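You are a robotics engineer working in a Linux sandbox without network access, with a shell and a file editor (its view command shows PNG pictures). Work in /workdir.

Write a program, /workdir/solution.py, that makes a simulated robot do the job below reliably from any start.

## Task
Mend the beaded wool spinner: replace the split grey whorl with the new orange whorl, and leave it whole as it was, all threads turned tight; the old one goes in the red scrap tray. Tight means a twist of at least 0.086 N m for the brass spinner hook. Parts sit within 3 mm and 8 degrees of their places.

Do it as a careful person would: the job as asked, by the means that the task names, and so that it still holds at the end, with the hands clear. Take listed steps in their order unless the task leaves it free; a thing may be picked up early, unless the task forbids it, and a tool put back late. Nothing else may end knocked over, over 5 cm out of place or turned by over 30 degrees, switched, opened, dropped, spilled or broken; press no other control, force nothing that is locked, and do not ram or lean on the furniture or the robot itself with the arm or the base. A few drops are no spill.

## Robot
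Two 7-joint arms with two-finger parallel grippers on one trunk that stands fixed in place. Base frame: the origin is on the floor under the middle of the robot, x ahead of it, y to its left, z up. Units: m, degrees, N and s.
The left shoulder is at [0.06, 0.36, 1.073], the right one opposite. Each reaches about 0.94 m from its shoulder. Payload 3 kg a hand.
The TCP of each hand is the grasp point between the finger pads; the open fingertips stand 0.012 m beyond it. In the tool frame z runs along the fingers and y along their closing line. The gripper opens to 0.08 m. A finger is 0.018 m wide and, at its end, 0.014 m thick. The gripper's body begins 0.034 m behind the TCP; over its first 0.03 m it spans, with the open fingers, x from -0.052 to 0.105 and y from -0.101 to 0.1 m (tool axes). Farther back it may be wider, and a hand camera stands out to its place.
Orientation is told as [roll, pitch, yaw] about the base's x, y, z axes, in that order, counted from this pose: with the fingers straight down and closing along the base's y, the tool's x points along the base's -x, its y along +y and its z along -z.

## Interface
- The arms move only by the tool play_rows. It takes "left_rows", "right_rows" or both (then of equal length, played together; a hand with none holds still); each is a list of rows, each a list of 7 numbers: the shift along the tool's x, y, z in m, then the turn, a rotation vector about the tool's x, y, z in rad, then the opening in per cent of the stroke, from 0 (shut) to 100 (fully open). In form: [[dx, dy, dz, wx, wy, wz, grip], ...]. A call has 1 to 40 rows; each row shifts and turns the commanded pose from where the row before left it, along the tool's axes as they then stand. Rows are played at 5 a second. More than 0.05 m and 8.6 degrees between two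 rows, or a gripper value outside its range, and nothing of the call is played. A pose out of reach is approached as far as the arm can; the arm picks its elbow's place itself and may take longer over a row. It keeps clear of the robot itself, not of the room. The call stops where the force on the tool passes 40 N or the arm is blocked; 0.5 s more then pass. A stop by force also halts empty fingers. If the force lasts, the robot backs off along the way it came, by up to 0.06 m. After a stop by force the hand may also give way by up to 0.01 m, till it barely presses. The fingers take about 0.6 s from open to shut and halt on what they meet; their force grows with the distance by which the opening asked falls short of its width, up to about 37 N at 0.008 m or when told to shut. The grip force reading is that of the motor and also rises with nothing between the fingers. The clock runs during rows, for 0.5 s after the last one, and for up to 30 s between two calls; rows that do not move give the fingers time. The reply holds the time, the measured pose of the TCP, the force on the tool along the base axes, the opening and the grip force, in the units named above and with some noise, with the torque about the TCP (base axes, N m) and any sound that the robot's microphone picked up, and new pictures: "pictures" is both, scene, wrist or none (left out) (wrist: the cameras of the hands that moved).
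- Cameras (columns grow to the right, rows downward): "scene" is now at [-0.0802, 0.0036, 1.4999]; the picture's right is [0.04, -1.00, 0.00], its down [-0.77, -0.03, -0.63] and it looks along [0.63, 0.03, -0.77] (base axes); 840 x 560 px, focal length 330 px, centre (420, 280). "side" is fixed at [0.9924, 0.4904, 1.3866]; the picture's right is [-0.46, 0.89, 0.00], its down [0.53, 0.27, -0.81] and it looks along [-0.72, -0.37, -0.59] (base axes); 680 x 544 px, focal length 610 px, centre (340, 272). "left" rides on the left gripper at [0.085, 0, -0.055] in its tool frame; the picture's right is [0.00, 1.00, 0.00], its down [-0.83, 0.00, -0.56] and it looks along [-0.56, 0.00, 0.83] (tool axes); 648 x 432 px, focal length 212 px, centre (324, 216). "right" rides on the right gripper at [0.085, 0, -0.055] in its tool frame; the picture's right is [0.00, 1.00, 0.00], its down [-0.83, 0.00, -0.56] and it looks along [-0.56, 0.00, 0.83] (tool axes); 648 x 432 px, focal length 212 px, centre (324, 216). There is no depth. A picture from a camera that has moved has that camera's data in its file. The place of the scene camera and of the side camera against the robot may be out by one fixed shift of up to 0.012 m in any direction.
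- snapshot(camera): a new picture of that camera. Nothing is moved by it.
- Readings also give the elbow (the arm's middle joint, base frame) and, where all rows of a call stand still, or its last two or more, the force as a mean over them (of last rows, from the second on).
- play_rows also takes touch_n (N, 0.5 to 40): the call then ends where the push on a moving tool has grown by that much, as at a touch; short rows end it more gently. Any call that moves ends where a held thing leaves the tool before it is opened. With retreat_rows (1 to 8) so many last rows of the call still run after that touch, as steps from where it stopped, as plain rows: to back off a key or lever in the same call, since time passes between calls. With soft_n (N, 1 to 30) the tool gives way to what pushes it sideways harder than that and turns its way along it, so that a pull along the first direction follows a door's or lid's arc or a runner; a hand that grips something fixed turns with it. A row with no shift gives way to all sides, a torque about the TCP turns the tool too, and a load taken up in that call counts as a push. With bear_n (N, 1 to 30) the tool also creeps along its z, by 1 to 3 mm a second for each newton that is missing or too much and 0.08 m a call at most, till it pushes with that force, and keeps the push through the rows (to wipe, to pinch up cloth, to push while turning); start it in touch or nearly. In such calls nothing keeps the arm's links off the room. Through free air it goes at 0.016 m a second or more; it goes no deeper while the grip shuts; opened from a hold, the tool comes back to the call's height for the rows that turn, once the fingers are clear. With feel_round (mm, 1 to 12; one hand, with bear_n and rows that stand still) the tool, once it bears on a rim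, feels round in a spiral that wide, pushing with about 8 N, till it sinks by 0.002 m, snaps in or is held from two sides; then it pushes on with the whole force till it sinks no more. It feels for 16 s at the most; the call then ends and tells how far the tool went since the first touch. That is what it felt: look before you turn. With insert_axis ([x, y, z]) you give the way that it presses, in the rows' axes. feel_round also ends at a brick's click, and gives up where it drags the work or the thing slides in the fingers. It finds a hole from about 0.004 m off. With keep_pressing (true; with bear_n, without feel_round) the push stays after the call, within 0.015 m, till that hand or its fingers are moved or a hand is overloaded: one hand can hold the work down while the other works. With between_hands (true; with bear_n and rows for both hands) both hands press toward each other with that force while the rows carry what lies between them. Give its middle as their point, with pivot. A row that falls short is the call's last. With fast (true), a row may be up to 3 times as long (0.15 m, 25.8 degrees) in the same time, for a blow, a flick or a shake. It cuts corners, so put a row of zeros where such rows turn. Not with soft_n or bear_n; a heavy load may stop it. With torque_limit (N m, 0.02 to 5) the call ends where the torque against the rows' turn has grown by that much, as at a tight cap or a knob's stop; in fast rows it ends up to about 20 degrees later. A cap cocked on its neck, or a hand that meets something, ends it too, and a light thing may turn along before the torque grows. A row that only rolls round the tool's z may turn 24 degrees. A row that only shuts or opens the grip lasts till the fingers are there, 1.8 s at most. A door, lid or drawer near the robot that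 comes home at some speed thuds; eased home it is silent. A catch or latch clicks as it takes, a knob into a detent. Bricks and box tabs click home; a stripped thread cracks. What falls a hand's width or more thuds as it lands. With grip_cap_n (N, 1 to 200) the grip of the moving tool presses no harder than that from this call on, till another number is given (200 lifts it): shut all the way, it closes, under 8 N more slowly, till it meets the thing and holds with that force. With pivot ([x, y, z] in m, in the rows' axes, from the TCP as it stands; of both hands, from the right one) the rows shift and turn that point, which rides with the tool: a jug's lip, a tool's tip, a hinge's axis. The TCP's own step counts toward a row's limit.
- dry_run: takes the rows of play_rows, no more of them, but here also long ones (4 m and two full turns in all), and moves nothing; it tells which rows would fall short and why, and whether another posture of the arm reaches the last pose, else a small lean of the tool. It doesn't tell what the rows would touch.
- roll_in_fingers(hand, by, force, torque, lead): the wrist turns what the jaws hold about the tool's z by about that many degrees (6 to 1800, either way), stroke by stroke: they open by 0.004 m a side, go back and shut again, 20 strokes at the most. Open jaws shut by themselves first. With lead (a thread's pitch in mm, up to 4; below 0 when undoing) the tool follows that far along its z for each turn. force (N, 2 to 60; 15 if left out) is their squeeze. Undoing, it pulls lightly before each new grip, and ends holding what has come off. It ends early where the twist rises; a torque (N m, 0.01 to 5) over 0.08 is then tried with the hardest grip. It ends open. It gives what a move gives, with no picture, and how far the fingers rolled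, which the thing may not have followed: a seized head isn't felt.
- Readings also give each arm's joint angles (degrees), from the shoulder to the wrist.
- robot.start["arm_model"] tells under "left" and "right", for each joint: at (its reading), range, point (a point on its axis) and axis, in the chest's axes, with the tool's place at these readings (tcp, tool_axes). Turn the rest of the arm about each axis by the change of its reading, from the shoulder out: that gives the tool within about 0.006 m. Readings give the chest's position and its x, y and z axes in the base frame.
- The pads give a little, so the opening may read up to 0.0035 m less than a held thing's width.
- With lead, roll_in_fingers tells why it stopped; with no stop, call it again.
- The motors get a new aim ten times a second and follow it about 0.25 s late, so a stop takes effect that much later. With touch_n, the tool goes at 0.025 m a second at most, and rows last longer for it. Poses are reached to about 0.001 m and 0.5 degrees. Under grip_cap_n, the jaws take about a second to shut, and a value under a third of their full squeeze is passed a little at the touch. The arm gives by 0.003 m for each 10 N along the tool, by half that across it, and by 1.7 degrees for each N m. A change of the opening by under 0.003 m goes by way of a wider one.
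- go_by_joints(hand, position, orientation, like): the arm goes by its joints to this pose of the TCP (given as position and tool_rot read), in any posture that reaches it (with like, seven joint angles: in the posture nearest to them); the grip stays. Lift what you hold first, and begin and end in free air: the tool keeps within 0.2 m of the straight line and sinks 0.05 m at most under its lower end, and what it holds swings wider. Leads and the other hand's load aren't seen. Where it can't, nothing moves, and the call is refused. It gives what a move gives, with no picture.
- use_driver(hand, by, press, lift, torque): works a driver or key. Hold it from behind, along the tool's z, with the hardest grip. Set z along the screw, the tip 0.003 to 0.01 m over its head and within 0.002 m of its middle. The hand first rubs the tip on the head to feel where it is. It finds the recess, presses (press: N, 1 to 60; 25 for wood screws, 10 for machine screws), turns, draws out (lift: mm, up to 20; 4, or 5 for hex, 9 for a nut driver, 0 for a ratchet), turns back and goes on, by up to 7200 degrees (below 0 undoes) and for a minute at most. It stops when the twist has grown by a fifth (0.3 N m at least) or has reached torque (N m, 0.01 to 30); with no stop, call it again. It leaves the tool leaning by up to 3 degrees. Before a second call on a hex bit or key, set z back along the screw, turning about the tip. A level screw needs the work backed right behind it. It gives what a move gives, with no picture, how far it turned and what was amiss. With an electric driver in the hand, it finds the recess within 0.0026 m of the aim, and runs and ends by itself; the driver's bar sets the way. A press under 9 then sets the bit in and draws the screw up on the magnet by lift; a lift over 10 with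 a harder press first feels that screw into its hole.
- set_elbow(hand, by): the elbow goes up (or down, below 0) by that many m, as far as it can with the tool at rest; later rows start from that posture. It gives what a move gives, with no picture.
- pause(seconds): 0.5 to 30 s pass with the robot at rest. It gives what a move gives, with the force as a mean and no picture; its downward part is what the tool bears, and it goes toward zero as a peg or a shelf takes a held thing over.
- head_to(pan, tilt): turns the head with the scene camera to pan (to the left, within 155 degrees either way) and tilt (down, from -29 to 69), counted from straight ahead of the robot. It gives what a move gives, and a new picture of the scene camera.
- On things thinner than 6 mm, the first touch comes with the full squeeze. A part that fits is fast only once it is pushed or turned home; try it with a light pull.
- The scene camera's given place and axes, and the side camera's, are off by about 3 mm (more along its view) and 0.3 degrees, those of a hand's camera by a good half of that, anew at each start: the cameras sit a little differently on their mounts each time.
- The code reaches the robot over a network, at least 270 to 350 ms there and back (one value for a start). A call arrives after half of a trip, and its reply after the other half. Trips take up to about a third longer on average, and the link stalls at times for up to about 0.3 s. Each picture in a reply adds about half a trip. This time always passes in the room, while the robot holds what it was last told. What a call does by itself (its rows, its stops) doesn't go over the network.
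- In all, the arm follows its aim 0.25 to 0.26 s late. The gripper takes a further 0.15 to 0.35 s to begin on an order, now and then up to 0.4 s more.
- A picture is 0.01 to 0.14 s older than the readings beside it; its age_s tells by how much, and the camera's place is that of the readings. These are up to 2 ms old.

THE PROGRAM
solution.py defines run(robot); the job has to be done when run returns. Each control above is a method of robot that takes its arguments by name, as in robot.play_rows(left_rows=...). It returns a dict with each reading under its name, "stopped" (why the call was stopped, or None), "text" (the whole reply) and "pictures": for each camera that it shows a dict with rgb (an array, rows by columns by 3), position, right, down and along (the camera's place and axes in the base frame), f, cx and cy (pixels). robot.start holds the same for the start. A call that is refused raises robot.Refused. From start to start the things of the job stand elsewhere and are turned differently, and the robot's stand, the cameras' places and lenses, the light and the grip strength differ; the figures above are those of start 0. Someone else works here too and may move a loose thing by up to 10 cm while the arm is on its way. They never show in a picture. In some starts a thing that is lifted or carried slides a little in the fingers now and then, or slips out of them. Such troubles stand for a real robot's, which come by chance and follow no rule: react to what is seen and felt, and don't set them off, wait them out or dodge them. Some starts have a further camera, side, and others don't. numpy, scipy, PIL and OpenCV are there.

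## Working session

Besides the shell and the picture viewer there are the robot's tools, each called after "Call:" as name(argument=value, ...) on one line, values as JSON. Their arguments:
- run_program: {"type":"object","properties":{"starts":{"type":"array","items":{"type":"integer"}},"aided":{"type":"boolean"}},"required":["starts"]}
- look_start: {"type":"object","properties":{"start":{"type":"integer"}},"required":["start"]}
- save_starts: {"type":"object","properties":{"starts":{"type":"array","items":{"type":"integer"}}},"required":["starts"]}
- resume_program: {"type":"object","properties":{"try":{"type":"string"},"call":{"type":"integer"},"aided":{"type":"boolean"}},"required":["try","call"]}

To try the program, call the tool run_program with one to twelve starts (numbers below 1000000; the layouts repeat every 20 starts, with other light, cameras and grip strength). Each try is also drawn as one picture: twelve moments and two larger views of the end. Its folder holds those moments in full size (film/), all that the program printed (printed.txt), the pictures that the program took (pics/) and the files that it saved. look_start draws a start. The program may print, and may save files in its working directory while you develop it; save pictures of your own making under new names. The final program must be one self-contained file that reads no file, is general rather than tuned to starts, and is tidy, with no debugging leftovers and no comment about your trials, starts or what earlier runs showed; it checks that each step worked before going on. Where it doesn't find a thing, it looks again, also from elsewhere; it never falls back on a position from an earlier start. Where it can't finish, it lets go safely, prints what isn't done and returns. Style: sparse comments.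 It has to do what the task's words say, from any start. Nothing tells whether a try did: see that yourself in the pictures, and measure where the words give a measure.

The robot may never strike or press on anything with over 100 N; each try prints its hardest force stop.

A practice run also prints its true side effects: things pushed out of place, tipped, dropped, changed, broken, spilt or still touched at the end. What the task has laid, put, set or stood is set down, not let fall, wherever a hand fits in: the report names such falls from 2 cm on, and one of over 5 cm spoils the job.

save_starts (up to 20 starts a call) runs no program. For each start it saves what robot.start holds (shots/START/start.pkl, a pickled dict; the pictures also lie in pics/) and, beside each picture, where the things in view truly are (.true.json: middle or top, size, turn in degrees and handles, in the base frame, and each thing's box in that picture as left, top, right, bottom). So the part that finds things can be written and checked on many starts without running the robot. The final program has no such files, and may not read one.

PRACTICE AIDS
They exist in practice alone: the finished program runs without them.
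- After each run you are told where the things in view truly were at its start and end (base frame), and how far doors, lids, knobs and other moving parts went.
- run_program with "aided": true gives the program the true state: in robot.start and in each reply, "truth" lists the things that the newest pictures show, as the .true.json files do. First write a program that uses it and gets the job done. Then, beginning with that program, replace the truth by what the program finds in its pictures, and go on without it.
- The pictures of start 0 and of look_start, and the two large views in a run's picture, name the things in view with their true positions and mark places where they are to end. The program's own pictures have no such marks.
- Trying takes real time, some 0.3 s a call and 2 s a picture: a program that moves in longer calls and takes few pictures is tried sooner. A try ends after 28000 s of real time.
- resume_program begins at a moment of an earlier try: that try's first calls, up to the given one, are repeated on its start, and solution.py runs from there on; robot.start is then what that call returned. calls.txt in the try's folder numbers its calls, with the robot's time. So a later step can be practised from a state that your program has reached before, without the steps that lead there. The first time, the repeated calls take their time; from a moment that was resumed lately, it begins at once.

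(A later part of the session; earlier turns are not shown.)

```bash
cd /workdir; cat dev/p3.py
```

```text
class Job:
    def __init__(self, robot):
        self.robot = robot
        self.readings = dict(robot.start)
        self.worker, self.holder = (Arm(robot, self.readings, side) for side in ('left', 'right'))
        self.main = self.collar = None
        self.stack = ['grey', 'purple', 'pink', 'hook']
        self.loose = {}
        self.tray = None
        self.free_spots, self.rim, self.bumps = [], [], []
        self.held = self.grasp = None
        self.hold = self.rest_posture = None

    # Moving

    def go(self, goal, yaw=None, pitch=None, **options):
        stopped = self.worker.move(goal, yaw, pitch, **options)
        self.check_hold()
        if stopped:
            raise Mishap(f'the hand was stopped ({stopped})')

    def touch(self, goal, force, step):
        """Move the working hand until it meets something; tells whether it did."""
        stopped = self.worker.move(goal, step=step, touch_n=force)
        self.check_hold()
        return bool(stopped)

    def check_hold(self):
        if self.held and self.worker.width < RADIUS[self.held]:
            self.held = None
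            raise Mishap('it is no longer in the fingers')

    def rise(self):
        """Back out along the fingers to the height that clears the spindle."""
        arm = self.worker
        lack = 0 if self.collar is None else self.collar[2] + HOVER - arm.aim[2]
        if lack > 3 * MM:
            back = UP if span(arm.aim - self.collar) < 0.02 else -arm.aim_axes[:, 2]
            self.go(arm.aim + back * lack / back[2], step=0.025)

    def travel(self, goal, yaw, pitch=0.0):
        """Go over everything to a pose, coming in along the fingers."""
        back = -hand_axes(yaw, pitch)[:, 2]
        lack = max(self.collar[2] + HOVER - goal[2], 0)
        self.rise()
        self.go(goal + back * lack / back[2], yaw, pitch)
        if lack:
            self.go(goal, touch_n=8)

    def work_with(self, arm):
        if arm is not self.worker:
            self.rise()
            self.go(self.worker.rest_place(), 0, 0)
            self.worker, self.holder = arm, self.worker

    def obstacles(self, leave_out):
        column = [(z, 0.005) for z in np.arange(MAT, SEAT['pin'] - 0.004, 0.004)]
        column += [(MAT, 0.026), (MAT + 0.017, 0.021), (MAT + 0.033, 0.016), (-0.004, 0.01)]
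        balls = [(*self.collar + z * UP, radius) for z, radius in column]
        balls += [(*point, 0.003) for point in self.rim + self.bumps]
        parts = {name: Pose(self.collar + SEAT[name] * UP, UP) for name in self.stack} | self.loose
        for name, pose in parts.items():
            if name in leave_out:
                continue
            ring = [(RADIUS[name] - 0.009) * heading(angle) for angle in range(0, 360, 20)]
            wire = [z * UP for z in (0.008, 0.016, 0.022)] if name == 'hook' else []
            balls += [(*pose.centre + point @ across(pose.axis), 0.009) for point in ring + wire]
        if self.tray and 'tray' not in leave_out:
            centre, turn = self.tray
            balls += [(*centre + 0.043 * heading(side) + along * heading(side + 90) + 0.008 * UP, 0.003)
                      for side in turn + np.arange(0, 360, 90) for along in np.linspace(-0.043, 0.043, 14)]
        return np.array(balls)

    def plan(self, point, holds, opening, leave_out, yaws=np.arange(0, 360, 10)):
        """The yaw and pitch that bring a point of the hand to a place with the most room, and that room.

        Holds tells for each allowed pitch which point of the hand that is."""
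        arm, balls = self.worker, self.obstacles(leave_out)
        low, high = arm.yaw_range(point)
        yaws = [yaw for yaw in low + (yaws - low) % 360 if yaw < high]
        tip = self.collar + SEAT['pin'] * UP
        choices = []
        for pitch, offset in holds.items():
            for yaw in yaws:
                axes = hand_axes(yaw, pitch)
                position = point - axes @ offset
                if arm.overreach(position, axes) > 0:
                    continue
                wrist = arm.wrist(position, axes)
                room = min(hand_clearance(position, axes, opening, balls),
                           max(wrist[2] - tip[2] - 0.048, span(wrist - tip) - 0.12))
                merit = min(room, 0.011) + 0.05 * min(room, 0.03) - 3e-4 * abs(pitch) - 4e-6 * abs(yaw - arm.yaw)
                choices.append((room > 0.003, merit, yaw, pitch, room))
        return max(choices)[2:] if choices else (None, None, -1.0)

    # Looking

    def find_spindle(self):
        views = [View(picture) for picture in self.readings['pictures'].values()]
        bead = find_beads(views)
        for pan, ahead, yaw in ((0, 0.4, 0), (30, 0.55, 60), (-30, 0.55, -60)):
            if bead is not None:
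                break
            for arm in (self.worker, self.holder):
                arm.move([ahead, arm.sign * 0.25, 1.2], yaw, 0)
                views.append(arm.look())
            views.append(View(self.worker.call('head_to', pan=pan, tilt=45)['pictures']['scene']))
            bead = find_beads(views)
        if bead is None:
            raise Unfinished('the spinner was not found')
        self.collar = bead - SEAT['purple'] * UP
        far = [arm.overreach(bead + 0.03 * UP, DOWN) for arm in (self.worker, self.holder)]
        if far[0] > max(far[1], -0.02):
            self.worker, self.holder = self.holder, self.worker
        self.main = self.worker
        self.holder.move(self.holder.rest_place(), 0, 0)

    def calibrate(self):
        """Measure the spindle from all round; that also shows how the camera sits on the hand."""
        arm, model = self.worker, stack_model(self.stack)
        outward = bearing(self.collar - arm.shoulder)
        self.travel(self.collar + 0.13 * UP, outward + arm.sign * 50)
        views = []
        for turn, pitch in ((50, 0), (0, -20), (-30, 0), (-90, 22), (-90, -20), (-120, 0), (-185, 0)):
            goal, yaw = self.collar + 0.088 * UP, outward + arm.sign * turn
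            if arm.overreach(goal, hand_axes(yaw, pitch)) < 0.005:
                self.go(goal, yaw, pitch)
                views.append(arm.look())
        pose = Pose(self.collar, UP)
        for _ in range(2):
            matches = [view.match(model, pose, 40) for view in views]
            good = [(view, shift) for view, (shift, scores) in zip(views, matches) if scores.mean() > 0.35]
            if len(good) < 4:
                raise Mishap('the spinner is not where it was seen')
            pose, share, arm.fix = fit(*zip(*good), model, pose, (0.02, 0.02, 0.02, 0.01), calibrate=True)
        if share < 0.35:
            raise Mishap('the spinner is not seen clearly')
        self.collar = pose.centre
        self.note_mat(views)

    def note_mat(self, views):
        """Take the mat's colour as this camera's reference."""
        ring = self.collar + MAT * UP + lathe([(45, 0), (55, 0), (65, 0)])[None]
        colours = np.vstack([view.sample(view.rgb, ring)[0] for view in views])
        self.worker.mat_colour = commonest(colours[colours.min(1) > 0])

    def survey(self, yaw=None, shift=np.zeros(3)):
        """Look down on the board from two places, and note the loose parts, the tray and the free spots."""
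        arm = self.worker
        yaw = np.clip(arm.yaw if yaw is None else yaw, *arm.yaw_range(self.collar) + np.array([15, -15]))
        views = []
        for side in (-0.07, 0.07):
            goal = self.collar + shift + 0.16 * UP - 0.045 * heading(yaw) + side * heading(yaw + 90)
            goal -= heading(bearing(goal - arm.shoulder)) * max(arm.overreach(goal, DOWN) + 0.02, 0)
            self.travel(goal, yaw)
            if arm.mat_colour is None:
                self.note_mat([arm.look()])
            views.append(arm.look())
        level = self.collar[2] + MAT
        seen = {name: self.spot(views, name, level + HALF) for name in PARTS if name not in self.stack and name != self.held}
        seen = {name: pose for name, pose in seen.items() if pose}
        self.loose.update(seen)
        trays = [tray_pose(view, view.on_level(pixel, level + TRAY_HEIGHT / 2), 12)
                 for view in views for pixel, _ in view.blobs('tray', 400)[:2]]
        trays = [tray for tray in trays if tray[2] > 0.4 and span(tray[0] - self.collar) < 0.45]
        if trays:
            self.tray = max(trays, key=lambda tray: tray[2])[:2]
        self.map_mat(views)
        return seen

    def spot(self, views, name, level):
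        """The likeliest place of a part that lies on the table."""
        found = []
        for view in views:
            for pixel, area in view.blobs(name, 12)[:25]:
                pose = Pose(view.on_level(pixel, level), UP)
                size = area / max(cv2.contourArea(view.hull(pose.centre + SHAPE[name])), 1)
                on_pin = min(span(view.on_level(pixel, self.collar[2] + z) - self.collar) for z in np.arange(0, 0.05, 0.005))
                if 0.028 < span(pose.centre - self.collar) < 0.5 and 0.3 < size < 1.8 and (name != 'hook' or on_pin > 0.006):
                    scores = [other.match([(name, SHAPE[name])], pose, 7)[1][0] for other in views]
                    # Much in a room is grey, so that colour only counts where both views agree.
                    found.append((sum(scores), (min if name == 'grey' else max)(scores), len(found), pose))
        _, score, _, pose = max(found, default=(0, 0, 0, None))
        return pose if score > 0.4 else None

    def map_mat(self, views):
        cell = 0.002
        steps = np.arange(-0.2, 0.2, cell)
        grid = self.collar + np.stack([*np.meshgrid(steps, steps), np.full((len(steps),) * 2, MAT)], -1)
        bare = np.uint8(np.max([view.sample(np.float32(cv2.medianBlur(view.mask('mat'), 3)), grid) for view in views], 0) > 0.5)
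        _, patches = cv2.connectedComponents(bare, connectivity=4)
        near = patches[(span(grid - self.collar) < 0.07) & (bare > 0)]
        mat = patches == np.bincount(near, minlength=2)[1:].argmax() + 1
        middle, sides, turn = cv2.minAreaRect(np.float32(grid[mat][:, :2]))
        if abs(np.prod(sides) / MAT_AREA - 1) < 0.05:
            corners = cv2.boxPoints((middle, (sides[0] + 0.006, sides[1] + 0.006), turn))
            self.rim = [np.append(point, grid[0, 0, 2]) for i in range(4) for point in np.linspace(corners[i - 1], corners[i], 60)]
        room = cell * cv2.distanceTransform(np.uint8(mat), cv2.DIST_L2, 5)
        merit = np.minimum(room - 0.008, span(grid - self.collar) - 0.068)[::3, ::3].ravel()
        order = np.argsort(-merit)[:np.sum(merit > 0.006)]
        self.free_spots = [spot for spot in grid[::3, ::3].reshape(-1, 3)[order] if self.main.overreach(spot, DOWN) < 0]

    def sight(self, name, yaw=None, pitch=0.0):
        """Measure the pin or the spindle's top part from two sides; None where it is not there."""
        arm = self.worker
        low, high = arm.yaw_range(self.collar)
        yaw = np.clip(arm.yaw if yaw is None else yaw, low, high)
        views = []
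        for turn in (yaw + (80 if yaw < (low + high) / 2 else -80), yaw):
            self.travel(self.collar + HOVER * UP + (0.02 if self.held else -0.01) * heading(turn), turn, pitch)
            views.append(arm.look())
            self.check_grasp(views[-1])
        expected = Pose(self.collar + SEAT[name] * UP, UP)
        pose = measure(views, name, expected, (0.02, 0.02, 0.0003 if name == 'pin' else 0.005, 0.01), reach=40)
        if pose is None or not 0 < pose.centre[2] - self.collar[2] < SEAT['pin'] + 0.012:
            return None
        # The shaft can lean a little in its foot; anything more is a shift of the board.
        off = (pose.centre - self.collar) * LEVEL
        self.collar = self.collar + off * max(1 - 0.003 / max(span(off), 1e-6), 0)
        foot, share, _ = fit(views, np.zeros((2, 2)), [('foot', FOOT)], Pose(self.collar + MAT * UP, UP), (0.005, 0.005, 0.0002, 0.001))
        if share > 0.45:
            self.collar = self.collar + (foot.centre - self.collar) * LEVEL
        return pose

    def find(self, name):
        """Look for a part where it ought to be, then from other sides, on the spindle and on the table."""
        low, high = self.worker.yaw_range(self.collar)
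        round_about = np.linspace(low + 20, high - 20, 4)
        places = [(yaw, shift) for yaw in round_about for shift in (None, 0.08 * heading(yaw))]
        if name in self.stack:
            self.stack.remove(name)
            places[:0] = (None, None), (None, np.zeros(3))
        else:
            last = (self.loose[name].centre - self.collar) * LEVEL if name in self.loose else np.zeros(3)
            places[:0] = (None, np.zeros(3)), (low + (bearing(-last) - low) % 360, last)
        for yaw, shift in places:
            pose = self.sight(name, yaw) if shift is None else self.survey(yaw, shift).get(name)
            if pose:
                if shift is None:
                    self.stack.append(name)
                    self.loose.pop(name, None)
                return pose
        raise Unfinished(f'the {TITLE[name]} was not found')

    # Handling

    def close_on(self, name, pose):
        arm = self.worker
        arm.jaws(0)
        if name in BEADS and abs(arm.width + 0.001 - 2 * HALF) < 0.002:
            # Caught by its flat ends, a bead counts as lying.
            pose = Pose(pose.centre, arm.axes[:, 0])
        elif abs(arm.width + 0.001 - 2 * RADIUS[name]) > 0.004:
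            raise Mishap('the fingers did not close on it')
        self.note_grasp(name, pose)

    def note_grasp(self, name, pose):
        view = self.worker.look()
        if name not in WHORLS:
            pose = measure([view], name, pose, (0.003, 0.003, 0.0002, 0.003)) or pose
        self.held, self.grasp, self.bumps = name, self.in_hand(pose), []
        self.loose.pop(name, None)
        if name in WHORLS:
            self.check_grasp(view)

    def in_hand(self, pose):
        arm = self.worker
        return Pose((pose.centre - arm.position) @ arm.axes * [1, 0, 1], unit(pose.axis @ arm.axes * [1, 0, 1]))

    def check_grasp(self, view):
        """Note it where the held part has slid or turned in the fingers."""
        if not self.held:
            return
        arm, whorl = self.worker, self.held in WHORLS
        pose = Pose(arm.position + arm.axes @ self.grasp.centre, arm.axes @ self.grasp.axis)
        seen = held_whorl(view, pose, arm.axes[:, 1]) if whorl else measure([view], self.held, pose, [0.003] * 4, reach=25)
        if seen:
            centre, axis = self.in_hand(seen)
            slide = centre - self.grasp.centre
            share = 1 if np.linalg.norm(slide) > 0.0025 else 0.5 * whorl
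            self.grasp = Pose(self.grasp.centre + share * slide, axis if whorl else self.grasp.axis)

    def draw_off(self, name, pose):
        """Lift the top part off the spindle."""
        arm = self.worker
        arm.jaws(2 * RADIUS[name] + 0.014)
        goal = pose.centre + DEPTH * UP
        self.travel(goal + 0.002 * UP, arm.yaw)
< truncated lines 291-372 >
...P)
        self.let_go(gap)
        self.go(arm.aim - 0.02 * arm.aim_axes[:, 2], step=0.008)

    def park(self):
        """Stand the held part on a free spot of the mat."""
        arm, name = self.worker, self.held
        pitch = float(np.clip(self.level_pitch(), LOWEST, HIGHEST))
        for least in (0.007, 0.003):
            for spot in self.free_spots[::3]:
                centre = spot + HALF * UP
                yaw, _, room = self.plan(centre, {pitch: self.grasp.centre}, 2 * RADIUS[name] + 0.01, [name])
                if room > least:
                    self.travel(centre - hand_axes(yaw, pitch) @ (self.grasp.centre + 0.06 * UP), yaw, pitch)
                    view = arm.look()
                    self.check_grasp(view)
                    if view.sample(np.float32(view.mask('mat')), spot + lathe([(4, 0), (12, 0)])[None]).mean() > 0.6:
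                        return self.set_down(centre)
                    break
            self.survey()
        raise Mishap('there is no free spot for it')

    def tray_plan(self):
        """The hand's yaw and pitch at the tray, and whether the fingers go in, toward two of its corners."""
        centre, turn = self.tray
        arguments = centre, {self.level_pitch() + lean: self.grasp.centre for lean in (0, -6, 6, -12, 12)}, 0.062, ['tray']
        for slack in (0, -6, 6):
            yaw, pitch, room = self.plan(*arguments, turn + slack + np.arange(45, 360, 90))
            if room > 0.005:
                return yaw, pitch, True
        yaw, pitch, room = self.plan(centre + 0.014 * UP, *arguments[1:])
        if room < 0.002:
            raise Unfinished('there is no room for the hand at the tray')
        return yaw, pitch, False

    def scrap(self):
        """Lay the held whorl in the tray."""
        arm = self.worker
        for _ in range(6):
            if self.tray is None:
                self.survey(arm.yaw + (120 if arm.yaw < np.mean(arm.yaw_range(self.collar)) else -120))
                continue
            (centre, turn), (yaw, pitch, fits) = self.tray, self.tray_plan()
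            for distance in (0.13, 0.05):
                self.travel(centre - hand_axes(yaw, pitch) @ (self.grasp.centre + distance * UP), yaw, pitch)
                view = arm.look()
                self.check_grasp(view)
                seen, seen_turn, score = tray_pose(view, centre, 60)
                self.tray = (seen, seen_turn) if score > 0.35 else None
                if not self.tray or span(seen - centre) > 0.008 or abs(wrap(4 * (seen_turn - turn))) > 4 * 10:
                    break
                if distance > 0.1:
                    centre, turn, yaw = seen, seen_turn, yaw + wrap(4 * (seen_turn - turn)) / 4
            else:
                if fits:
                    return self.set_down(centre, gap=0.008)
                self.touch(centre + 0.0255 * UP - arm.aim_axes @ self.grasp.centre * LEVEL, 2, 0.002)
                self.loose[self.held] = Pose(centre, UP)
                return self.let_go()
        raise Mishap('the tray was not found')

    def find_pin(self):
        arm = self.worker
        pitch = self.level_pitch()
        low, high = arm.yaw_range(self.collar)
        yaws = [yaw for yaw in np.arange(low, high, 10)
                if arm.overreach(self.collar + 0.06 * UP, hand_axes(yaw, pitch)) < 0.005]
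        pin = self.sight('pin', min(yaws or [arm.yaw], key=lambda yaw: abs(yaw - arm.yaw)), pitch)
        if pin is None:
            raise Mishap('the pin is not seen')
        self.go(arm.aim, pitch=self.level_pitch())
        return pin.centre

    def peck(self, tip, depth):
        """Lower the held part gently over the pin; tells how far under its tip the part's foot got."""
        arm = self.worker
        foot = self.grasp.centre - HALF * self.grasp.axis
        goal = tip + 0.002 * UP - arm.aim_axes @ foot
        self.touch(goal + MM * UP, 3, 0.01)
        arm.settle(goal, 0.4 * MM)
        self.touch(arm.aim - (depth + 0.002) * UP, 2.5, 0.0005)
        return tip[2] - (arm.position + arm.axes @ foot)[2]

    def thread_on(self):
        """Put the held part over the pin and take it down to its seat."""
        arm, name = self.worker, self.held
        for _ in range(2):
            tip = self.find_pin()
            for offset in SEARCH:
                if self.peck(tip + hand_axes(arm.yaw) @ offset, 0.007) > 0.004:
                    seat = self.collar[2] + SEAT[name] - (arm.axes @ self.grasp.centre)[2]
                    self.touch(arm.aim + (seat + 0.003 - arm.aim[2]) * UP, 5, 0.003)
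                    self.touch(arm.aim - 0.01 * UP, 3, 0.0008)
                    self.let_go()
                    self.stack.append(name)
                    return
                self.go(arm.aim + 0.003 * UP)
        self.park()
        raise Mishap('it does not go over the pin')

    def bring(self, name, put, arrived):
        """Take a part from wherever it is and put it somewhere, until it is seen to be there."""
        for _ in range(6):
            if not self.held:
                self.work_with(self.main)
                pose = self.find(name)
                if arrived(name, pose):
                    return
                take = self.pick_up if name in self.loose else self.unscrew if name == 'hook' else self.draw_off
                take(name, pose)
            if abs(self.level_pitch()) > LEAN.get(name, 20) or self.worker is not self.main:
                self.park()
            else:
                put()
        raise Mishap('it does not stay where it is put')

    def recover(self):
        """Free both hands of the spindle."""
        arm = self.worker
        if not self.held and arm.opening < HOOK_OPENING:
            arm.jaws(min(max(arm.width + 0.01, HOOK_OPENING), 0.08))
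        if self.rest_posture is not None:
            self.rise()
            self.withdraw_holder()

    def is_off(self, name, pose):
        return name not in self.stack

    def is_scrapped(self, name, pose):
        return name in self.loose and self.tray is not None and span(pose.centre - self.tray[0]) < 0.021

    def is_seated(self, name, pose):
        return name in self.stack and abs(pose.centre[2] - self.collar[2] - SEAT[name]) < 0.002

    # Steadying the shaft and turning the hook

    def holder_yaw(self):
        return bearing(self.collar - self.holder.shoulder) + self.holder.sign * (180 - 38)

    def steady(self, by_collar):
        """Grip the shaft from the side: by its collar against a firm twist, or lower down, out of the way."""
        arm, yaw = self.holder, self.holder_yaw()
        height, pitch, width = (-0.011, 96, 0.0185) if by_collar else (-0.033, 90, 0.0078)
        self.hold = goal = self.collar + height * UP
        arm.jaws(0.04)
        if self.rest_posture is None:
            self.rest_posture = list(self.readings[arm.side + '_joint angles'])
            arm.swing(self.collar + 0.2 * heading(yaw) + 0.09 * UP, yaw, 90, SIDE_POSTURE)
            arm.move(goal + 0.05 * heading(yaw), yaw, pitch, step=0.03)
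        if arm.move(goal, yaw, pitch, step=0.01, touch_n=8):
            raise Mishap('the steadying hand met something')
        arm.settle(goal)
        arm.jaws(0)
        if abs(arm.width - width) > 0.005:
            raise Mishap('the steadying hand missed the shaft')

    def withdraw_holder(self):
        arm = self.holder
        if self.rest_posture is not None:
            arm.jaws(0.04)
            arm.move(arm.aim + 0.05 * heading(arm.yaw), step=0.02)
            arm.move(self.collar + 0.2 * heading(arm.yaw) + 0.09 * UP, pitch=90)
            arm.swing(arm.rest_place(), 0, 0, self.rest_posture)
            self.rest_posture = None

    def stroke(self, centre, start, by, force, **options):
        """Grip the hook anew and turn it along its thread; above 0 undoes it."""
        arm = self.worker
        arm.jaws(HOOK_OPENING)
        if abs(arm.pitch) > 0.3:
            arm.move(centre + DEPTH * UP, pitch=0)
        arm.spin(start - arm.yaw)
        arm.settle(centre + DEPTH * UP, 0.7 * MM)
        arm.jaws(0, force)
        if abs(arm.width + 0.001 - 2 * RADIUS['hook']) > 0.004:
            raise Mishap('the fingers did not close on it')
        return arm.spin(by, PITCH, **options)

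    def reach_hook(self, yaw):
        """Measure the hook and come down round it."""
        self.worker.jaws(HOOK_OPENING)
        pose = self.sight('hook', yaw)
        if pose is None:
            raise Mishap('it is not on the spindle')
        self.travel(pose.centre + (DEPTH + 0.001) * UP, yaw)
        return pose.centre

    def gap(self, centre):
        """How far the hook stands over its seat."""
        return centre[2] - self.collar[2] - SEAT['hook']

    def comes_off(self):
        """Pull lightly on the gripped hook; where its thread holds, let go and put the shaft back down."""
        arm = self.worker
        pressing = max(self.readings[arm.side + '_contact_force'][2], 0)
        if not self.touch(arm.aim + 0.007 * UP, 4 + pressing, 0.001):
            return True
        self.let_go()
        self.holder.settle(self.hold)
        return False

    def unscrew(self, name, pose):
        arm, middle = self.worker, self.holder_yaw()
        low = arm.yaw_range(self.collar)[0]
        self.travel(self.collar + HOVER * UP, middle)
        if self.gap(pose.centre) < 0.0015:
            self.steady(by_collar=True)
            self.stroke(self.reach_hook(middle - 45), middle - 45, 90, 200, turn=6)
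            arm.jaws(HOOK_OPENING)
            arm.spin(-45)
        self.steady(by_collar=False)
        for attempt in range(4):
            centre = self.reach_hook(low)
            if attempt and self.gap(centre) < 0.0015:
                break
            for _ in range(4):
                self.stroke(centre, low, 288, 20)
                centre = centre + 0.8 * PITCH * UP
                if self.gap(centre) > 0.0052:
                    arm.jaws(0)
                    if self.comes_off():
                        self.stack.remove(name)
                        self.note_grasp(name, Pose(arm.position - DEPTH * UP, UP))
                        return self.withdraw_holder()
        raise Mishap('it does not come off')

    def screw_on(self):
        """Start the held hook on the thread and run it down."""
        arm = self.worker
        high = arm.yaw_range(self.collar)[1]
        self.travel(self.collar + HOVER * UP, self.holder_yaw())
        self.steady(by_collar=False)
        pin = self.sight('pin', high)
        if pin is None:
            raise Mishap('the pin is not seen')
        for offset in SEARCH[1:]:
            self.peck(pin.centre + hand_axes(high) @ offset, 0.005)
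            arm.spin(-288, PITCH, turn=8, about=self.grasp.centre, torque_limit=0.1)
            centre = arm.position + arm.axes @ self.grasp.centre
            if not self.comes_off():
                break
            arm.spin(high - arm.yaw)
        else:
            self.recover()
            self.park()
            raise Mishap('it does not take the thread')
        self.stack.append('hook')
        strokes = 3
        for _ in range(4):
            for _ in range(strokes):
                self.stroke(centre, high, -288, 20)
                centre = centre - 0.8 * PITCH * UP
            centre = self.reach_hook(high)
            strokes = min(int((self.gap(centre) - 0.0005) / (0.8 * PITCH)), 3)
            if strokes < 1:
                break

    def tighten(self):
        """Turn the hook until a fresh grip twice meets the full twist at once."""
        arm, middle = self.worker, self.holder_yaw()
        self.travel(self.collar + HOVER * UP, middle)
        self.steady(by_collar=True)
        centre = self.reach_hook(middle + 45)
        stops = 0
        for _ in range(16):
            stopped = self.stroke(centre, middle + 45, -90, 200, turn=2.4, torque_limit=TIGHT)
            stops = stops + 1 if stopped and 'torque' in stopped else 0
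            if stops > 1 and middle + 45 - arm.yaw < 20:
                break
        else:
            raise Mishap('the hook does not get tight')
        self.recover()

    def straighten(self):
        """Stand the shaft upright in its foot, as it was."""
        arm = self.worker
        for _ in range(2):
            pose = self.find('hook')
            if not self.is_seated('hook', pose):
                raise Unfinished('the hook is not on its seat')
            lean = (pose.centre - self.collar) * LEVEL
            if span(lean) < 0.0012:
                break
            arm.jaws(HOOK_OPENING)
            self.travel(pose.centre + (DEPTH + 0.001) * UP, arm.yaw)
            self.stroke(pose.centre, arm.yaw, 0, 10)
            arm.settle(arm.position - lean, 0.4 * MM)
            arm.jaws(HOOK_OPENING)

    # The job

    def locate(self):
        self.find_spindle()
        self.calibrate()
        self.find('orange')

    def retire(self):
        """Set down what is still held, and take both hands clear."""
        for step in (self.recover, lambda: self.held and self.park(), self.lay_down, self.rise):
            try:
                step()
            except (Mishap, Unfinished, self.robot.Refused) as trouble:
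                print(f'While clearing the hands: {trouble}')

    def lay_down(self):
        if self.held:
            self.touch(self.worker.aim - 0.25 * UP, 3, 0.003)
            self.let_go()

    def steps(self):
        def bring(name, put, arrived):
            return lambda: self.bring(name, put, arrived)

        return [('find the spinner and the new whorl', self.locate),
                *[(f'take off the {TITLE[name]}', bring(name, self.park, self.is_off)) for name in ('hook', 'pink', 'purple')],
                ('lay the grey whorl in the tray', bring('grey', self.scrap, self.is_scrapped)),
                *[(f'put on the {TITLE[name]}', bring(name, self.thread_on, self.is_seated)) for name in ('orange', 'purple', 'pink')],
                ('screw on the hook', bring('hook', self.screw_on, self.is_seated)),
                ('tighten the hook', self.tighten),
                ('stand the spinner upright', self.straighten),
                ('see that the grey whorl lies in the tray', bring('grey', self.scrap, self.is_scrapped))]

    def attempt(self, title, step):
        for tried in range(TRIES):
            try:
                if tried:
                    self.recover()
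                return step()
            except (Mishap, self.robot.Refused) as mishap:
                print(f'Could not {title}: {mishap}. Trying again.')
        raise Unfinished(f'could not {title}')


def run(robot):
    job = Job(robot)
    to_do = job.steps()
    try:
        while to_do:
            job.attempt(*to_do[0])
            to_do.pop(0)
    except (Mishap, Unfinished, robot.Refused) as trouble:
        print(f'Stopped: {trouble}. Not done: {"; ".join(title for title, _ in to_do)}.')
    else:
        print('The spinner is mended.')
    finally:
        job.retire()
```

```bash
cd /workdir; cat dev/dbg.py; cat dev/mk.sh; cat dev/mkres.py; cat dev/ed.py; cat dev/l.py; cat dev/q.py; cat /tmp/x2.py; ls runs | tail -20
```

```text
# ---- practice-only tracing
import time as _time, pickle as _pickle, functools as _ft, traceback as _tb
np.set_printoptions(suppress=True, precision=4, linewidth=220)
_S = dict(calls=0, pics=0, truth={}, job=None, t0=_time.time())
_KEY = dict(hook='brass spinner hook', pink='pink spinner bead', purple='purple spinner bead', grey='split grey whorl',
            orange='new orange whorl', tray='red scrap tray', shaft='spinner shaft', board='brown mending board')
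import builtins as _b
def print(*a):
    t = ' '.join(map(str, a))
    with open('log.txt', 'a') as f: f.write(t + '\n')
    if t.startswith(('Stopped', 'Traceback', 'The spinner', '\ncalls', 'While')) or 'Error' in t: _b.print(t[-400:])
def _fmt(x):
    if isinstance(x, Pose): return f'P({x.centre} {np.degrees(x.axis[:2]).round(1)})'
    if isinstance(x, str): return x[:18]
    if isinstance(x, float): return f'{x:.4f}'
    if isinstance(x, (tuple, list)) and len(x) < 6: return '(' + ','.join(_fmt(a) for a in x) + ')'
    if callable(x): return getattr(x, '__name__', '?')
    return str(x)[:70]
def _truth(*names):
    return ' '.join(f"[{n} {t['centre']} y{t['yaw']} t{t['tilt']}]" for n in names for t in [_S['truth'].get(_KEY.get(n))] if t)
class _Tap:
    def __init__(s, r): s._r = r; s.start = r.start; s.Refused = r.Refused
    def __getattr__(s, name):
        def f(**k):
            r = getattr(s._r, name)(**k); _S['calls'] += 1
            if name == 'snapshot':
                _S['pics'] += 1
                j = _S['job']
                if 'truth' in r:
                    new = {t['name']: t for t in r['truth']}
                    for n, full in _KEY.items():
                        if full in new:
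                            old = _S.setdefault('seen', {}).get(n); c = np.array(new[full]['centre']); _S['seen'][n] = c
                            if n == j.held:
                                w = j.worker; loc = (c - w.position) @ w.axes - (0.008 * j.grasp.axis if n == 'hook' else 0) - j.grasp.centre
                                if np.abs(loc).max() > 0.0014 or new[full]['tilt'] > 2: print(f"  !! #{_S['calls']} in hand {n} off {(loc*1e3).round(1)} tilt {new[full]['tilt']} pitch {w.pitch:.0f} w {w.width}")
                                _S['seen'][n] = None
                            elif old is not None and np.linalg.norm(c - old) > 0.006: print(f"  !! #{_S['calls']} {n} moved {old} -> {c} tilt {new[full]['tilt']}")
                    _S['truth'] = new
                if SAVE: _pickle.dump(dict(pictures=r['pictures'], truth=r.get('truth'), fix=j.worker.fix, mat=j.worker.mat_colour, collar=j.collar, held=j.held, grasp=j.grasp and tuple(j.grasp),
                                  readings={a: b for a, b in {**j.readings, **r}.items() if a.startswith(('left_', 'right_'))}), open(f"q{_S['calls']:04d}.pkl", 'wb'))
            x = [l[:130] for l in r['text'].split('\n') if not l.startswith(('left_', 'right_', 'chest', 'head', 'time')) and 'joints allow' not in l and 'stops so far' not in l]
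            if name != 'snapshot' and x and not (len(x) == 1 and ('as much as was asked' in x[0] or 'amount asked' in x[0]) and QUIET):
                print(f"  !! #{_S['calls']} t{r.get('time')} {name} {x}")
            return r
        return f
def _trace(cls, name, before=False):
    g = getattr(cls, name)
    @_ft.wraps(g)
    def f(self, *a, **k):
        if before: print(f"#{_S['calls']} t{self.readings['time']} > {name}({','.join(_fmt(x) for x in a)})")
        if name in CHECKPOINT: _pickle.dump(_state(self), open(f"state{_S['calls']:04d}.pkl", 'wb'))
        r = g(self, *a, **k); w = self.worker
        extra = ''
        if name in ('sight', 'find', 'note_grasp'): extra = _truth(a[0] if a[0] != 'pin' else 'shaft')
        if name == 'sight': extra += f' collar {self.collar[:2]}' + (f' grasp {self.grasp.centre*1e3}' if self.held else '')
        if name == 'note_grasp': extra += f' grasp {self.grasp.centre*1e3} lp {self.level_pitch():.1f} w {w.width}'
        if name == 'survey': extra = str({n: p.centre[:2].round(3).tolist() for n, p in self.loose.items()}) + f' tray {_fmt(self.tray)} spots {len(self.free_spots)}'
        if name == 'calibrate': extra = f'{self.collar} fix {w.fix*1e3} mat {w.mat_colour}'
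        if name == 'peck': extra = f'off {((w.position + w.axes @ (self.grasp.centre - HALF*self.grasp.axis) - a[0])*1e3).round(1)} F {self.readings[w.side+"_contact_force"]}'
        if name == 'stroke': extra = f'yaw {w.yaw:.1f} p {w.position} w {w.width} F {self.readings[w.side+"_contact_force"]} M {self.readings[w.side+"_moment"]}'
        if name == 'comes_off': extra = f'z {w.position[2]} holder {self.holder.position} F {self.readings[w.side+"_contact_force"]}'
        if name == 'steady': extra = f'p {self.holder.position} w {self.holder.width} F {self.readings[self.holder.side+"_contact_force"]}'
        if name == 'survey': r0 = r; print(f"  #{_S['calls']} survey {extra} seen {list(r)}"); return r
        if not before or extra: print(f"  #{_S['calls']} {name}({','.join(_fmt(x) for x in a[:3])}) -> {_fmt(r)} {extra}")
        return r
    setattr(cls, name, f)
def _state(j):
    d = {k: v for k, v in j.__dict__.items() if k not in ('robot', 'readings', 'worker', 'holder', 'main')}
    d['loose'] = {n: tuple(p) for n, p in j.loose.items()}; d['grasp'] = j.grasp and tuple(j.grasp)
    return d, [{k: v for k, v in a.__dict__.items() if k not in ('robot', 'readings')} for a in (j.worker, j.holder)], {k: v for k, v in j.readings.items() if k not in ('pictures', 'truth')}
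def _restore(robot, blob):
    d, arms, readings = _pickle.loads(blob)
    robot.start = {**readings, **robot.start}
    j = Job(robot); j.__dict__.update(d); j.loose = {n: Pose(*p) for n, p in j.loose.items()}; j.grasp = j.grasp and Pose(*j.grasp)
    j.main = j.worker; j.worker.fix = d.get('fix'); j.worker.mat_colour = d.get('mat_colour')
    j.worker.__dict__.update(arms[0]); j.holder.__dict__.update(arms[1]); return j
SAVE, QUIET, RESUME = True, True, None
CHECKPOINT = ('unscrew', 'bring', 'tighten', 'screw_on', 'thread_on')
for _n in ('bring', 'straighten', 'unscrew', 'screw_on', 'tighten', 'park', 'scrap', 'thread_on', 'pick_up', 'draw_off'): _trace(Job, _n, True)
for _n in ('sight', 'survey', 'calibrate', 'note_grasp', 'peck', 'stroke', 'steady', 'comes_off', 'tray_plan', 'plan_grip'): _trace(Job, _n)
_lie = lie_of
def lie_of(views, name, centre):
    a = _lie(views, name, centre); print(f"  #{_S['calls']} lie {name} tilt {np.degrees(np.arccos(a[2])):.0f} az {bearing(a):.0f} {_truth(name)} views {len(views)}"); return a
_init = Job.__init__
def _new_init(self, robot): _init(self, robot); _S['job'] = self
Job.__init__ = _new_init
_run = run
def run(robot):
    try:
        if RESUME: _S['calls'] = RESUME[0]; RESUME[2](_restore(_Tap(robot), RESUME[1]))
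        else: _run(_Tap(robot))
    except Exception: print(_tb.format_exc()[-900:])
    print('\n'.join(_S.get('notes', [])) + '\ncalls', _S['calls'], 'pics', _S['pics'], 'sim', _S['job'].readings['time'], 'real', round(_time.time() - _S['t0']))
#!/bin/sh
cd /workdir; cat dev/p1.py dev/p2.py dev/p3.py > dev/full.py; cat dev/full.py dev/dbg.py $1 > solution.py; python -c "import solution"
import sys
run,call,body=sys.argv[1],int(sys.argv[2]),sys.argv[3]
blob=open(f'runs/{run}/state{call:04d}.pkl','rb').read()
open('/tmp/extra.py','w').write(open(body).read()+f'\nRESUME=({call},{blob!r},exp)\n')
import os; os.system('sh dev/mk.sh /tmp/extra.py')
class F:
    def __init__(s,p): s.p=p; s.s=open(p).read()
    def rep(s,a,b,n=1):
        assert s.s.count(a)==n,(a,s.s.count(a)); s.s=s.s.replace(a,b)
    def between(s,a,b,new):
        i=s.s.index(a); j=s.s.index(b,i+1) if b else len(s.s); s.s=s.s[:i]+new+s.s[j:]
    def save(s): open(s.p,'w').write(s.s)
import sys,glob,pickle; sys.path.insert(0,'dev')
from full import *
import view
COL=dict(grey=(160,160,160),purple=(160,60,255),pink=(255,150,200),hook=(255,230,0),orange=(255,130,0),tray=(255,0,0),mat=(120,70,30))
def lab(v):
    im=np.zeros(v.rgb.shape,np.uint8)
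    for n,c in COL.items(): im[v.mask(n)>0]=c
    return im
def load(f):
    D=pickle.load(open(f,'rb')); side=list(D['pictures'])[0]
    return D,View(D['pictures'][side],D['fix'],D['mat'])
if __name__=='__main__':
  T=[]
  for spec in sys.argv[1:]:
    d,n=spec.split(':'); D,v=load(f'runs/{d}/q{int(n):04d}.pkl'); T+=[v.rgb.astype(np.uint8),lab(v)]
  view.sheet(T,2,'pics/v.png')
import sys,glob,pickle; sys.path.insert(0,'dev')
import view,numpy as np,cv2
def files(d,a,b): return [f for f in sorted(glob.glob(f'runs/{d}/q*.pkl')) if a<=int(f[-8:-4])<=b]
if __name__=='__main__':
    T=[]
    for spec in sys.argv[2:]:
        d,a,b=spec.split(':')
        for f in files(d,int(a),int(b)):
            D,p=view.load(f); im=p['rgb'].copy()
            if sys.argv[1]=='c': im=view.crop(p,(324.,270.),(216,216),2)
            elif sys.argv[1]=='m': im=view.crop(p,(324.,230.),(400,320),1.2)
            cv2.putText(im,f[5:-4],(4,14),0,.45,(255,255,255),1); T.append(im)
    view.sheet(T,4 if sys.argv[1] in 'cm' else 3,'pics/v.png')

def _steps(j):
    def drops():
        rng=np.random.default_rng(int(j.collar[0]*1e5))
        for rnd in range(3):
            for name in ('hook','pink','purple'):
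                try:
                    j.recover(); pose=j.find(name); j.pick_up(name,pose); w=j.worker
                    goal=j.collar+HOVER*UP+rng.uniform(0.0,0.08)*heading(rng.uniform(0,360))
                    j.travel(goal,w.yaw,0); j.let_go(0.008); w.call('pause',seconds=3); j.look(); t0=_truth(name); w.call('pause',seconds=3)
                    pose=j.find(name); print('DROP',name,goal,t0,_truth(name))
                    w.jaws(0.033)
                    if name in j.loose:
                        y0=j.plan_grip(name,pose)[0]
                        for dy in (0,70,-70):
                            yaw,pitch,room=j.plan(pose.centre,{p:0.007*UP for p in (0,-12,20)},0.033,[name],np.array([y0+dy]))
                            if room<0.003: continue
                            A=hand_axes(yaw,pitch)
                            j.travel(pose.centre-A@(0.117*UP),yaw,pitch); j.look()
                            j.go(pose.centre-A@(0.037*UP),touch_n=6); j.look(); print('VIEWS',name,_S['calls'],pose.centre)
                except (Mishap,Unfinished) as m: print('FAIL',name,m)
    return _old_steps(j)[:4]+[('drops',drops)]
_old_steps=Job.steps; Job.steps=_steps
020_start52
020_start58
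021_start43
021_start46
021_start48
021_start49
021_start50
021_start51
021_start55
021_start57
021_start59
021_start64
021_start65
021_start74
022_start59
023_start46
023_start55
023_start59
023_start64
024_start59
```

```bash
cd /workdir; sed -n 286,378p dev/p3.py; df -h /workdir | tail -1; du -sh runs
```

```text
        """Lift the top part off the spindle."""
        arm = self.worker
        arm.jaws(2 * RADIUS[name] + 0.014)
        goal = pose.centre + DEPTH * UP
        self.travel(goal + 0.002 * UP, arm.yaw)
        arm.settle(goal)
        self.close_on(name, pose)
        if self.touch(arm.aim + (self.collar[2] + SEAT['pin'] + 0.012 - pose.centre[2]) * UP, 8, 0.004):
            self.let_go()
            raise Mishap('it does not come off the pin')
        self.stack.remove(name)

    def plan_grip(self, name, pose):
        """Yaw, pitch, opening and the part's place in the hand, or None where there is no room.

        A fallen part is taken across its axis with the hand aslant, so that it can be stood up."""
        anywhere, upright = np.arange(0, 360, 10), pose.axis[2] > 0.9
        if upright:
            ways = [([0], anywhere)] * (name == 'hook')
        else:
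            ways = [([pitch], np.array([bearing(pose.axis) + 180 * (pitch < 0)])) for pitch in (HIGHEST, LOWEST, 30, -18, 15)]
        ways.append(([0, -6, -12, -18, 10, 20, 30, HIGHEST] + [-25, LOWEST] * (name not in WHORLS), anywhere))
        for play, higher, least in ((0.014, 0, 0.003), (0.008, 0, 0.001), (0.008, 0.003, 0.001)):
            opening = 2 * RADIUS[name] + play
            for pitches, yaws in ways:
                holds = {pitch: low_grip(pitch, (HALF if upright else RADIUS[name]) - higher) for pitch in pitches}
                yaw, pitch, room = self.plan(pose.centre, holds, opening, [name], yaws)
                if room > least:
                    return yaw, pitch, opening, holds[pitch]
        return None

    def close_in(self, name, pose, offset, distance, views):
        """Measure the part again, and bring the hand up to that distance from it."""
        arm = self.worker
        views.append(arm.look())
        pose = measure(views, 'bore' if name in WHORLS else name, pose, (0.01, 0.01, 0.004, 0.003), reach=14)
        if pose is None:
            raise Mishap('it is no longer where it was seen')
        if distance and self.touch(pose.centre - arm.aim_axes @ (offset + distance * UP), 6, 0.04):
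            self.bumps += [arm.position + arm.axes @ [0, side * (arm.opening / 2 + 0.007), 0.012] for side in (-1, 1)]
            raise Mishap('the hand met something on the way')
        return pose

    def pick_up(self, name, pose):
        """Take a part from the table, measuring it on the way in."""
        views = []
        for _ in range(3):
            way = self.plan_grip(name, pose)
            if way is None:
                self.work_with(self.holder)
                way, self.bumps, views = self.plan_grip(name, pose), [], []
                if way is None:
                    raise Mishap('there is no room for the hand')
                self.survey()
            arm, (yaw, pitch, opening, offset) = self.worker, way
            self.travel(pose.centre - hand_axes(yaw, pitch) @ (offset + 0.11 * UP), yaw, pitch)
            arm.jaws(opening)
            pose = self.close_in(name, pose, offset, 0.03, views)
            pose = self.close_in(name, pose, offset, 0, views)
            expected, pose = pose.axis, Pose(pose.centre, UP if name in WHORLS else lie_of(views, name, pose.centre))
            if abs(pose.axis @ expected) > 0.95:
                break
        pose = self.close_in(name, pose, offset, 0.003, views)
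        pose = self.close_in(name, pose, offset, 0, views)
        arm.settle(pose.centre - arm.aim_axes @ offset)
        self.close_on(name, pose)
        self.go(arm.aim + 0.006 * UP, step=0.003)

    def level_pitch(self):
        """The hand's pitch at which the held part is upright."""
        return float(np.degrees(np.arctan2(self.grasp.axis[0], -self.grasp.axis[2])))

    def let_go(self, gap=0.01):
        self.held = None
        self.worker.jaws(min(self.worker.width + gap, 0.08))

    def set_down(self, centre, gap=0.01):
        """Lower the held part from just over its place until it rests, and let go."""
        arm = self.worker
        goal = centre - arm.aim_axes @ self.grasp.centre
        if not self.touch(goal + 0.008 * UP, 3, 0.01):
            arm.settle(goal + 0.008 * UP, MM)
            if not self.touch(arm.aim - 0.025 * UP, 2, 0.0008):
                raise Mishap('there is nothing under it')
        if arm.position[2] > goal[2] + 0.008:
            raise Mishap('something is in the way')
        self.loose[self.held] = Pose(centre, UP)
        self.let_go(gap)
        self.go(arm.aim - 0.02 * arm.aim_axes[:, 2], step=0.008)

    def park(self):
        """Stand the held part on a free spot of the mat."""
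        arm, name = self.worker, self.held
/dev/vda        252G  4.8G   77G   6% /
3.3G	runs
```

```bash
cd /workdir; rm -f runs/00*/q*.pkl; sh dev/mk.sh
```

```text
(no output)
```

Call:
run_program(starts=[46,55,59,74], aided=true)

```text
start 46: the program ran to its end; ended at 1092 s after 605 calls; force stops 0; side effects: none; picture: runs/025_start46/film.png
truly, at the start (base frame, m): new orange whorl middle [0.484, 0.012, 0.755], turned -71.0 degrees; purple spinner bead middle [0.567, 0.006, 0.884], turned -135.0 degrees; pink spinner bead middle [0.567, 0.006, 0.898], turned -135.0 degrees; brass spinner hook middle [0.567, 0.006, 0.92], turned -135.0 degrees; split grey whorl middle [0.567, 0.006, 0.87], turned -135.0 degrees; red scrap tray inside top [0.637, 0.061, 0.754], turned 94.0 degrees; spinner shaft middle [0.567, 0.006, 0.83], turned -135.0 degrees; red scrap tray middle [0.637, 0.061, 0.761], turned 94.0 degrees; brown mending board middle [0.571, 0.009, 0.766], turned -135.0 degrees
truly, at the end (base frame, m): new orange whorl middle [0.57, 0.007, 0.87], turned -70.0 degrees; purple spinner bead middle [0.57, 0.007, 0.884], turned -126.0 degrees; pink spinner bead middle [0.57, 0.007, 0.898], turned -179.0 degrees; brass spinner hook middle [0.569, 0.008, 0.92], turned -14.0 degrees; split grey whorl middle [0.637, 0.062, 0.76], turned 79.0 degrees; red scrap tray inside top [0.638, 0.062, 0.753], turned 94.0 degrees; spinner shaft middle [0.569, 0.007, 0.83], turned -136.0 degrees; red scrap tray middle [0.638, 0.062, 0.76], turned 94.0 degrees; brown mending board middle [0.572, 0.011, 0.766], turned -135.0 degrees; yellow beaded t-shirt middle [0.848, 0.273, 0.762], its own corners (two of the hem, then the upper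 outer ends) [[0.776, 0.28, 0.756], [0.801, 0.301, 0.741], [0.83, 0.25, 0.741], [0.883, 0.384, 0.741]], the middle of its top edge [0.884, 0.259, 0.744], 23% lying open
The spinner is mended.

calls 605 pics 119 sim 1091.4 real 1035

start 55: the program ran to its end; ended at 928 s after 501 calls; force stops 0; side effects: none; picture: runs/025_start55/film.png
truly, at the start (base frame, m): new orange whorl middle [0.45, 0.039, 0.755], turned -4.0 degrees; purple spinner bead middle [0.567, 0.076, 0.884], turned -135.0 degrees; pink spinner bead middle [0.567, 0.076, 0.898], turned -135.0 degrees; brass spinner hook middle [0.567, 0.076, 0.92], turned -135.0 degrees; split grey whorl middle [0.567, 0.076, 0.87], turned -135.0 degrees; red scrap tray inside top [0.648, 0.107, 0.752], turned 50.0 degrees; spinner shaft middle [0.567, 0.076, 0.83], turned -135.0 degrees; brown mending board middle [0.571, 0.08, 0.766], turned -135.0 degrees; red scrap tray middle [0.648, 0.107, 0.759], turned 50.0 degrees
truly, at the end (base frame, m): new orange whorl middle [0.566, 0.074, 0.87], turned -16.0 degrees; purple spinner bead middle [0.566, 0.074, 0.884], turned -172.0 degrees; pink spinner bead middle [0.566, 0.074, 0.898], turned 71.0 degrees; brass spinner hook middle [0.566, 0.074, 0.92], turned 81.0 degrees; split grey whorl middle [0.652, 0.105, 0.759], turned 149.0 degrees; red scrap tray inside top [0.647, 0.105, 0.752], turned 49.0 degrees; spinner shaft middle [0.566, 0.074, 0.83], turned -149.0 degrees; red scrap tray middle [0.647, 0.105, 0.759], turned 49.0 degrees; brown mending board middle [0.569, 0.078, 0.766], turned -135.0 degrees; yellow beaded t-shirt middle [0.848, 0.344, 0.762], its own corners (two of the hem, then the upper outer ends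) [[0.776, 0.351, 0.756], [0.801, 0.371, 0.741], [0.83, 0.321, 0.741], [0.883, 0.454, 0.741]], the middle of its top edge [0.884, 0.33, 0.744], 23% lying open
The spinner is mended.

calls 501 pics 96 sim 927.1 real 920

start 59: the program ran to its end; ended at 892 s after 497 calls; force stops 0; side effects: none; picture: runs/025_start59/film.png
truly, at the start (base frame, m): new orange whorl middle [0.645, -0.164, 0.747], turned -82.0 degrees; purple spinner bead middle [0.638, 0.006, 0.884], turned -135.0 degrees; pink spinner bead middle [0.638, 0.006, 0.898], turned -135.0 degrees; brass spinner hook middle [0.638, 0.006, 0.92], turned -135.0 degrees; split grey whorl middle [0.638, 0.006, 0.87], turned -135.0 degrees; red scrap tray inside top [0.674, 0.094, 0.752], turned 125.0 degrees; spinner shaft middle [0.638, 0.006, 0.83], turned -135.0 degrees; red scrap tray middle [0.674, 0.094, 0.759], turned 125.0 degrees; brown mending board middle [0.641, 0.009, 0.766], turned -135.0 degrees; yellow beaded t-shirt middle [0.919, 0.273, 0.762], its own corners (two of the hem, then the upper outer ends) [[0.847, 0.28, 0.756], [0.871, 0.301, 0.741], [0.901, 0.25, 0.741], [0.954, 0.384, 0.741]], the middle of its top edge [0.955, 0.26, 0.744], 23% lying open
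truly, at the end (base frame, m): new orange whorl middle [0.637, 0.007, 0.87], turned -91.0 degrees; purple spinner bead middle [0.637, 0.007, 0.884], turned -175.0 degrees; pink spinner bead middle [0.638, 0.007, 0.898], turned 169.0 degrees; brass spinner hook middle [0.637, 0.007, 0.92], turned 114.0 degrees; split grey whorl middle [0.674, 0.096, 0.759], turned 134.0 degrees; red scrap tray inside top [0.673, 0.095, 0.752], turned 125.0 degrees; spinner shaft middle [0.637, 0.007, 0.83], turned -139.0 degrees; red scrap tray middle [0.673, 0.095, 0.759], turned 125.0 degrees; brown mending board middle [0.641, 0.01, 0.766], turned -135.0 degrees; yellow beaded t-shirt middle [0.919, 0.273, 0.762], its own corners (two of the hem, then the upper outer ends) [[0.847, 0.28, 0.756], [0.871, 0.301, 0.741], [0.901, 0.25, 0.741], [0.954, 0.384, 0.741]], the middle of its top edge [0.955, 0.26, 0.744], 23% lying open
The spinner is mended.

calls 497 pics 96 sim 891.7 real 885

start 74: the program ran to its end; ended at 1307 s after 808 calls; force stops 0; side effects: none; picture: runs/025_start74/film.png
truly, at the start (base frame, m): new orange whorl middle [0.509, 0.037, 0.755], turned 31.0 degrees; purple spinner bead middle [0.602, 0.041, 0.884], turned -135.0 degrees; pink spinner bead middle [0.602, 0.041, 0.898], turned -135.0 degrees; brass spinner hook middle [0.602, 0.041, 0.92], turned -135.0 degrees; split grey whorl middle [0.602, 0.041, 0.87], turned -135.0 degrees; red scrap tray inside top [0.696, 0.092, 0.752], turned -135.0 degrees; spinner shaft middle [0.602, 0.041, 0.83], turned -135.0 degrees; red scrap tray middle [0.696, 0.092, 0.759], turned -135.0 degrees; brown mending board middle [0.606, 0.045, 0.766], turned -135.0 degrees
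truly, at the end (base frame, m): new orange whorl middle [0.602, 0.039, 0.87], turned -81.0 degrees; purple spinner bead middle [0.602, 0.039, 0.884], turned 8.0 degrees; pink spinner bead middle [0.602, 0.039, 0.898], turned 40.0 degrees; brass spinner hook middle [0.602, 0.039, 0.92], turned -26.0 degrees; split grey whorl middle [0.694, 0.09, 0.759], turned -63.0 degrees; red scrap tray inside top [0.695, 0.091, 0.752], turned -135.0 degrees; spinner shaft middle [0.602, 0.039, 0.83], turned 95.0 degrees; red scrap tray middle [0.695, 0.091, 0.759], turned -135.0 degrees; brown mending board middle [0.606, 0.043, 0.766], turned -135.0 degrees; yellow beaded t-shirt middle [0.883, 0.308, 0.762], its own corners (two of the hem, then the upper outer ends) [[0.811, 0.315, 0.756], [0.836, 0.336, 0.741], [0.865, 0.285, 0.741], [0.918, 0.419, 0.741]], the middle of its top edge [0.919, 0.295, 0.744], 23% lying open
The spinner is mended.

calls 808 pics 122 sim 1306.6 real 1182
```

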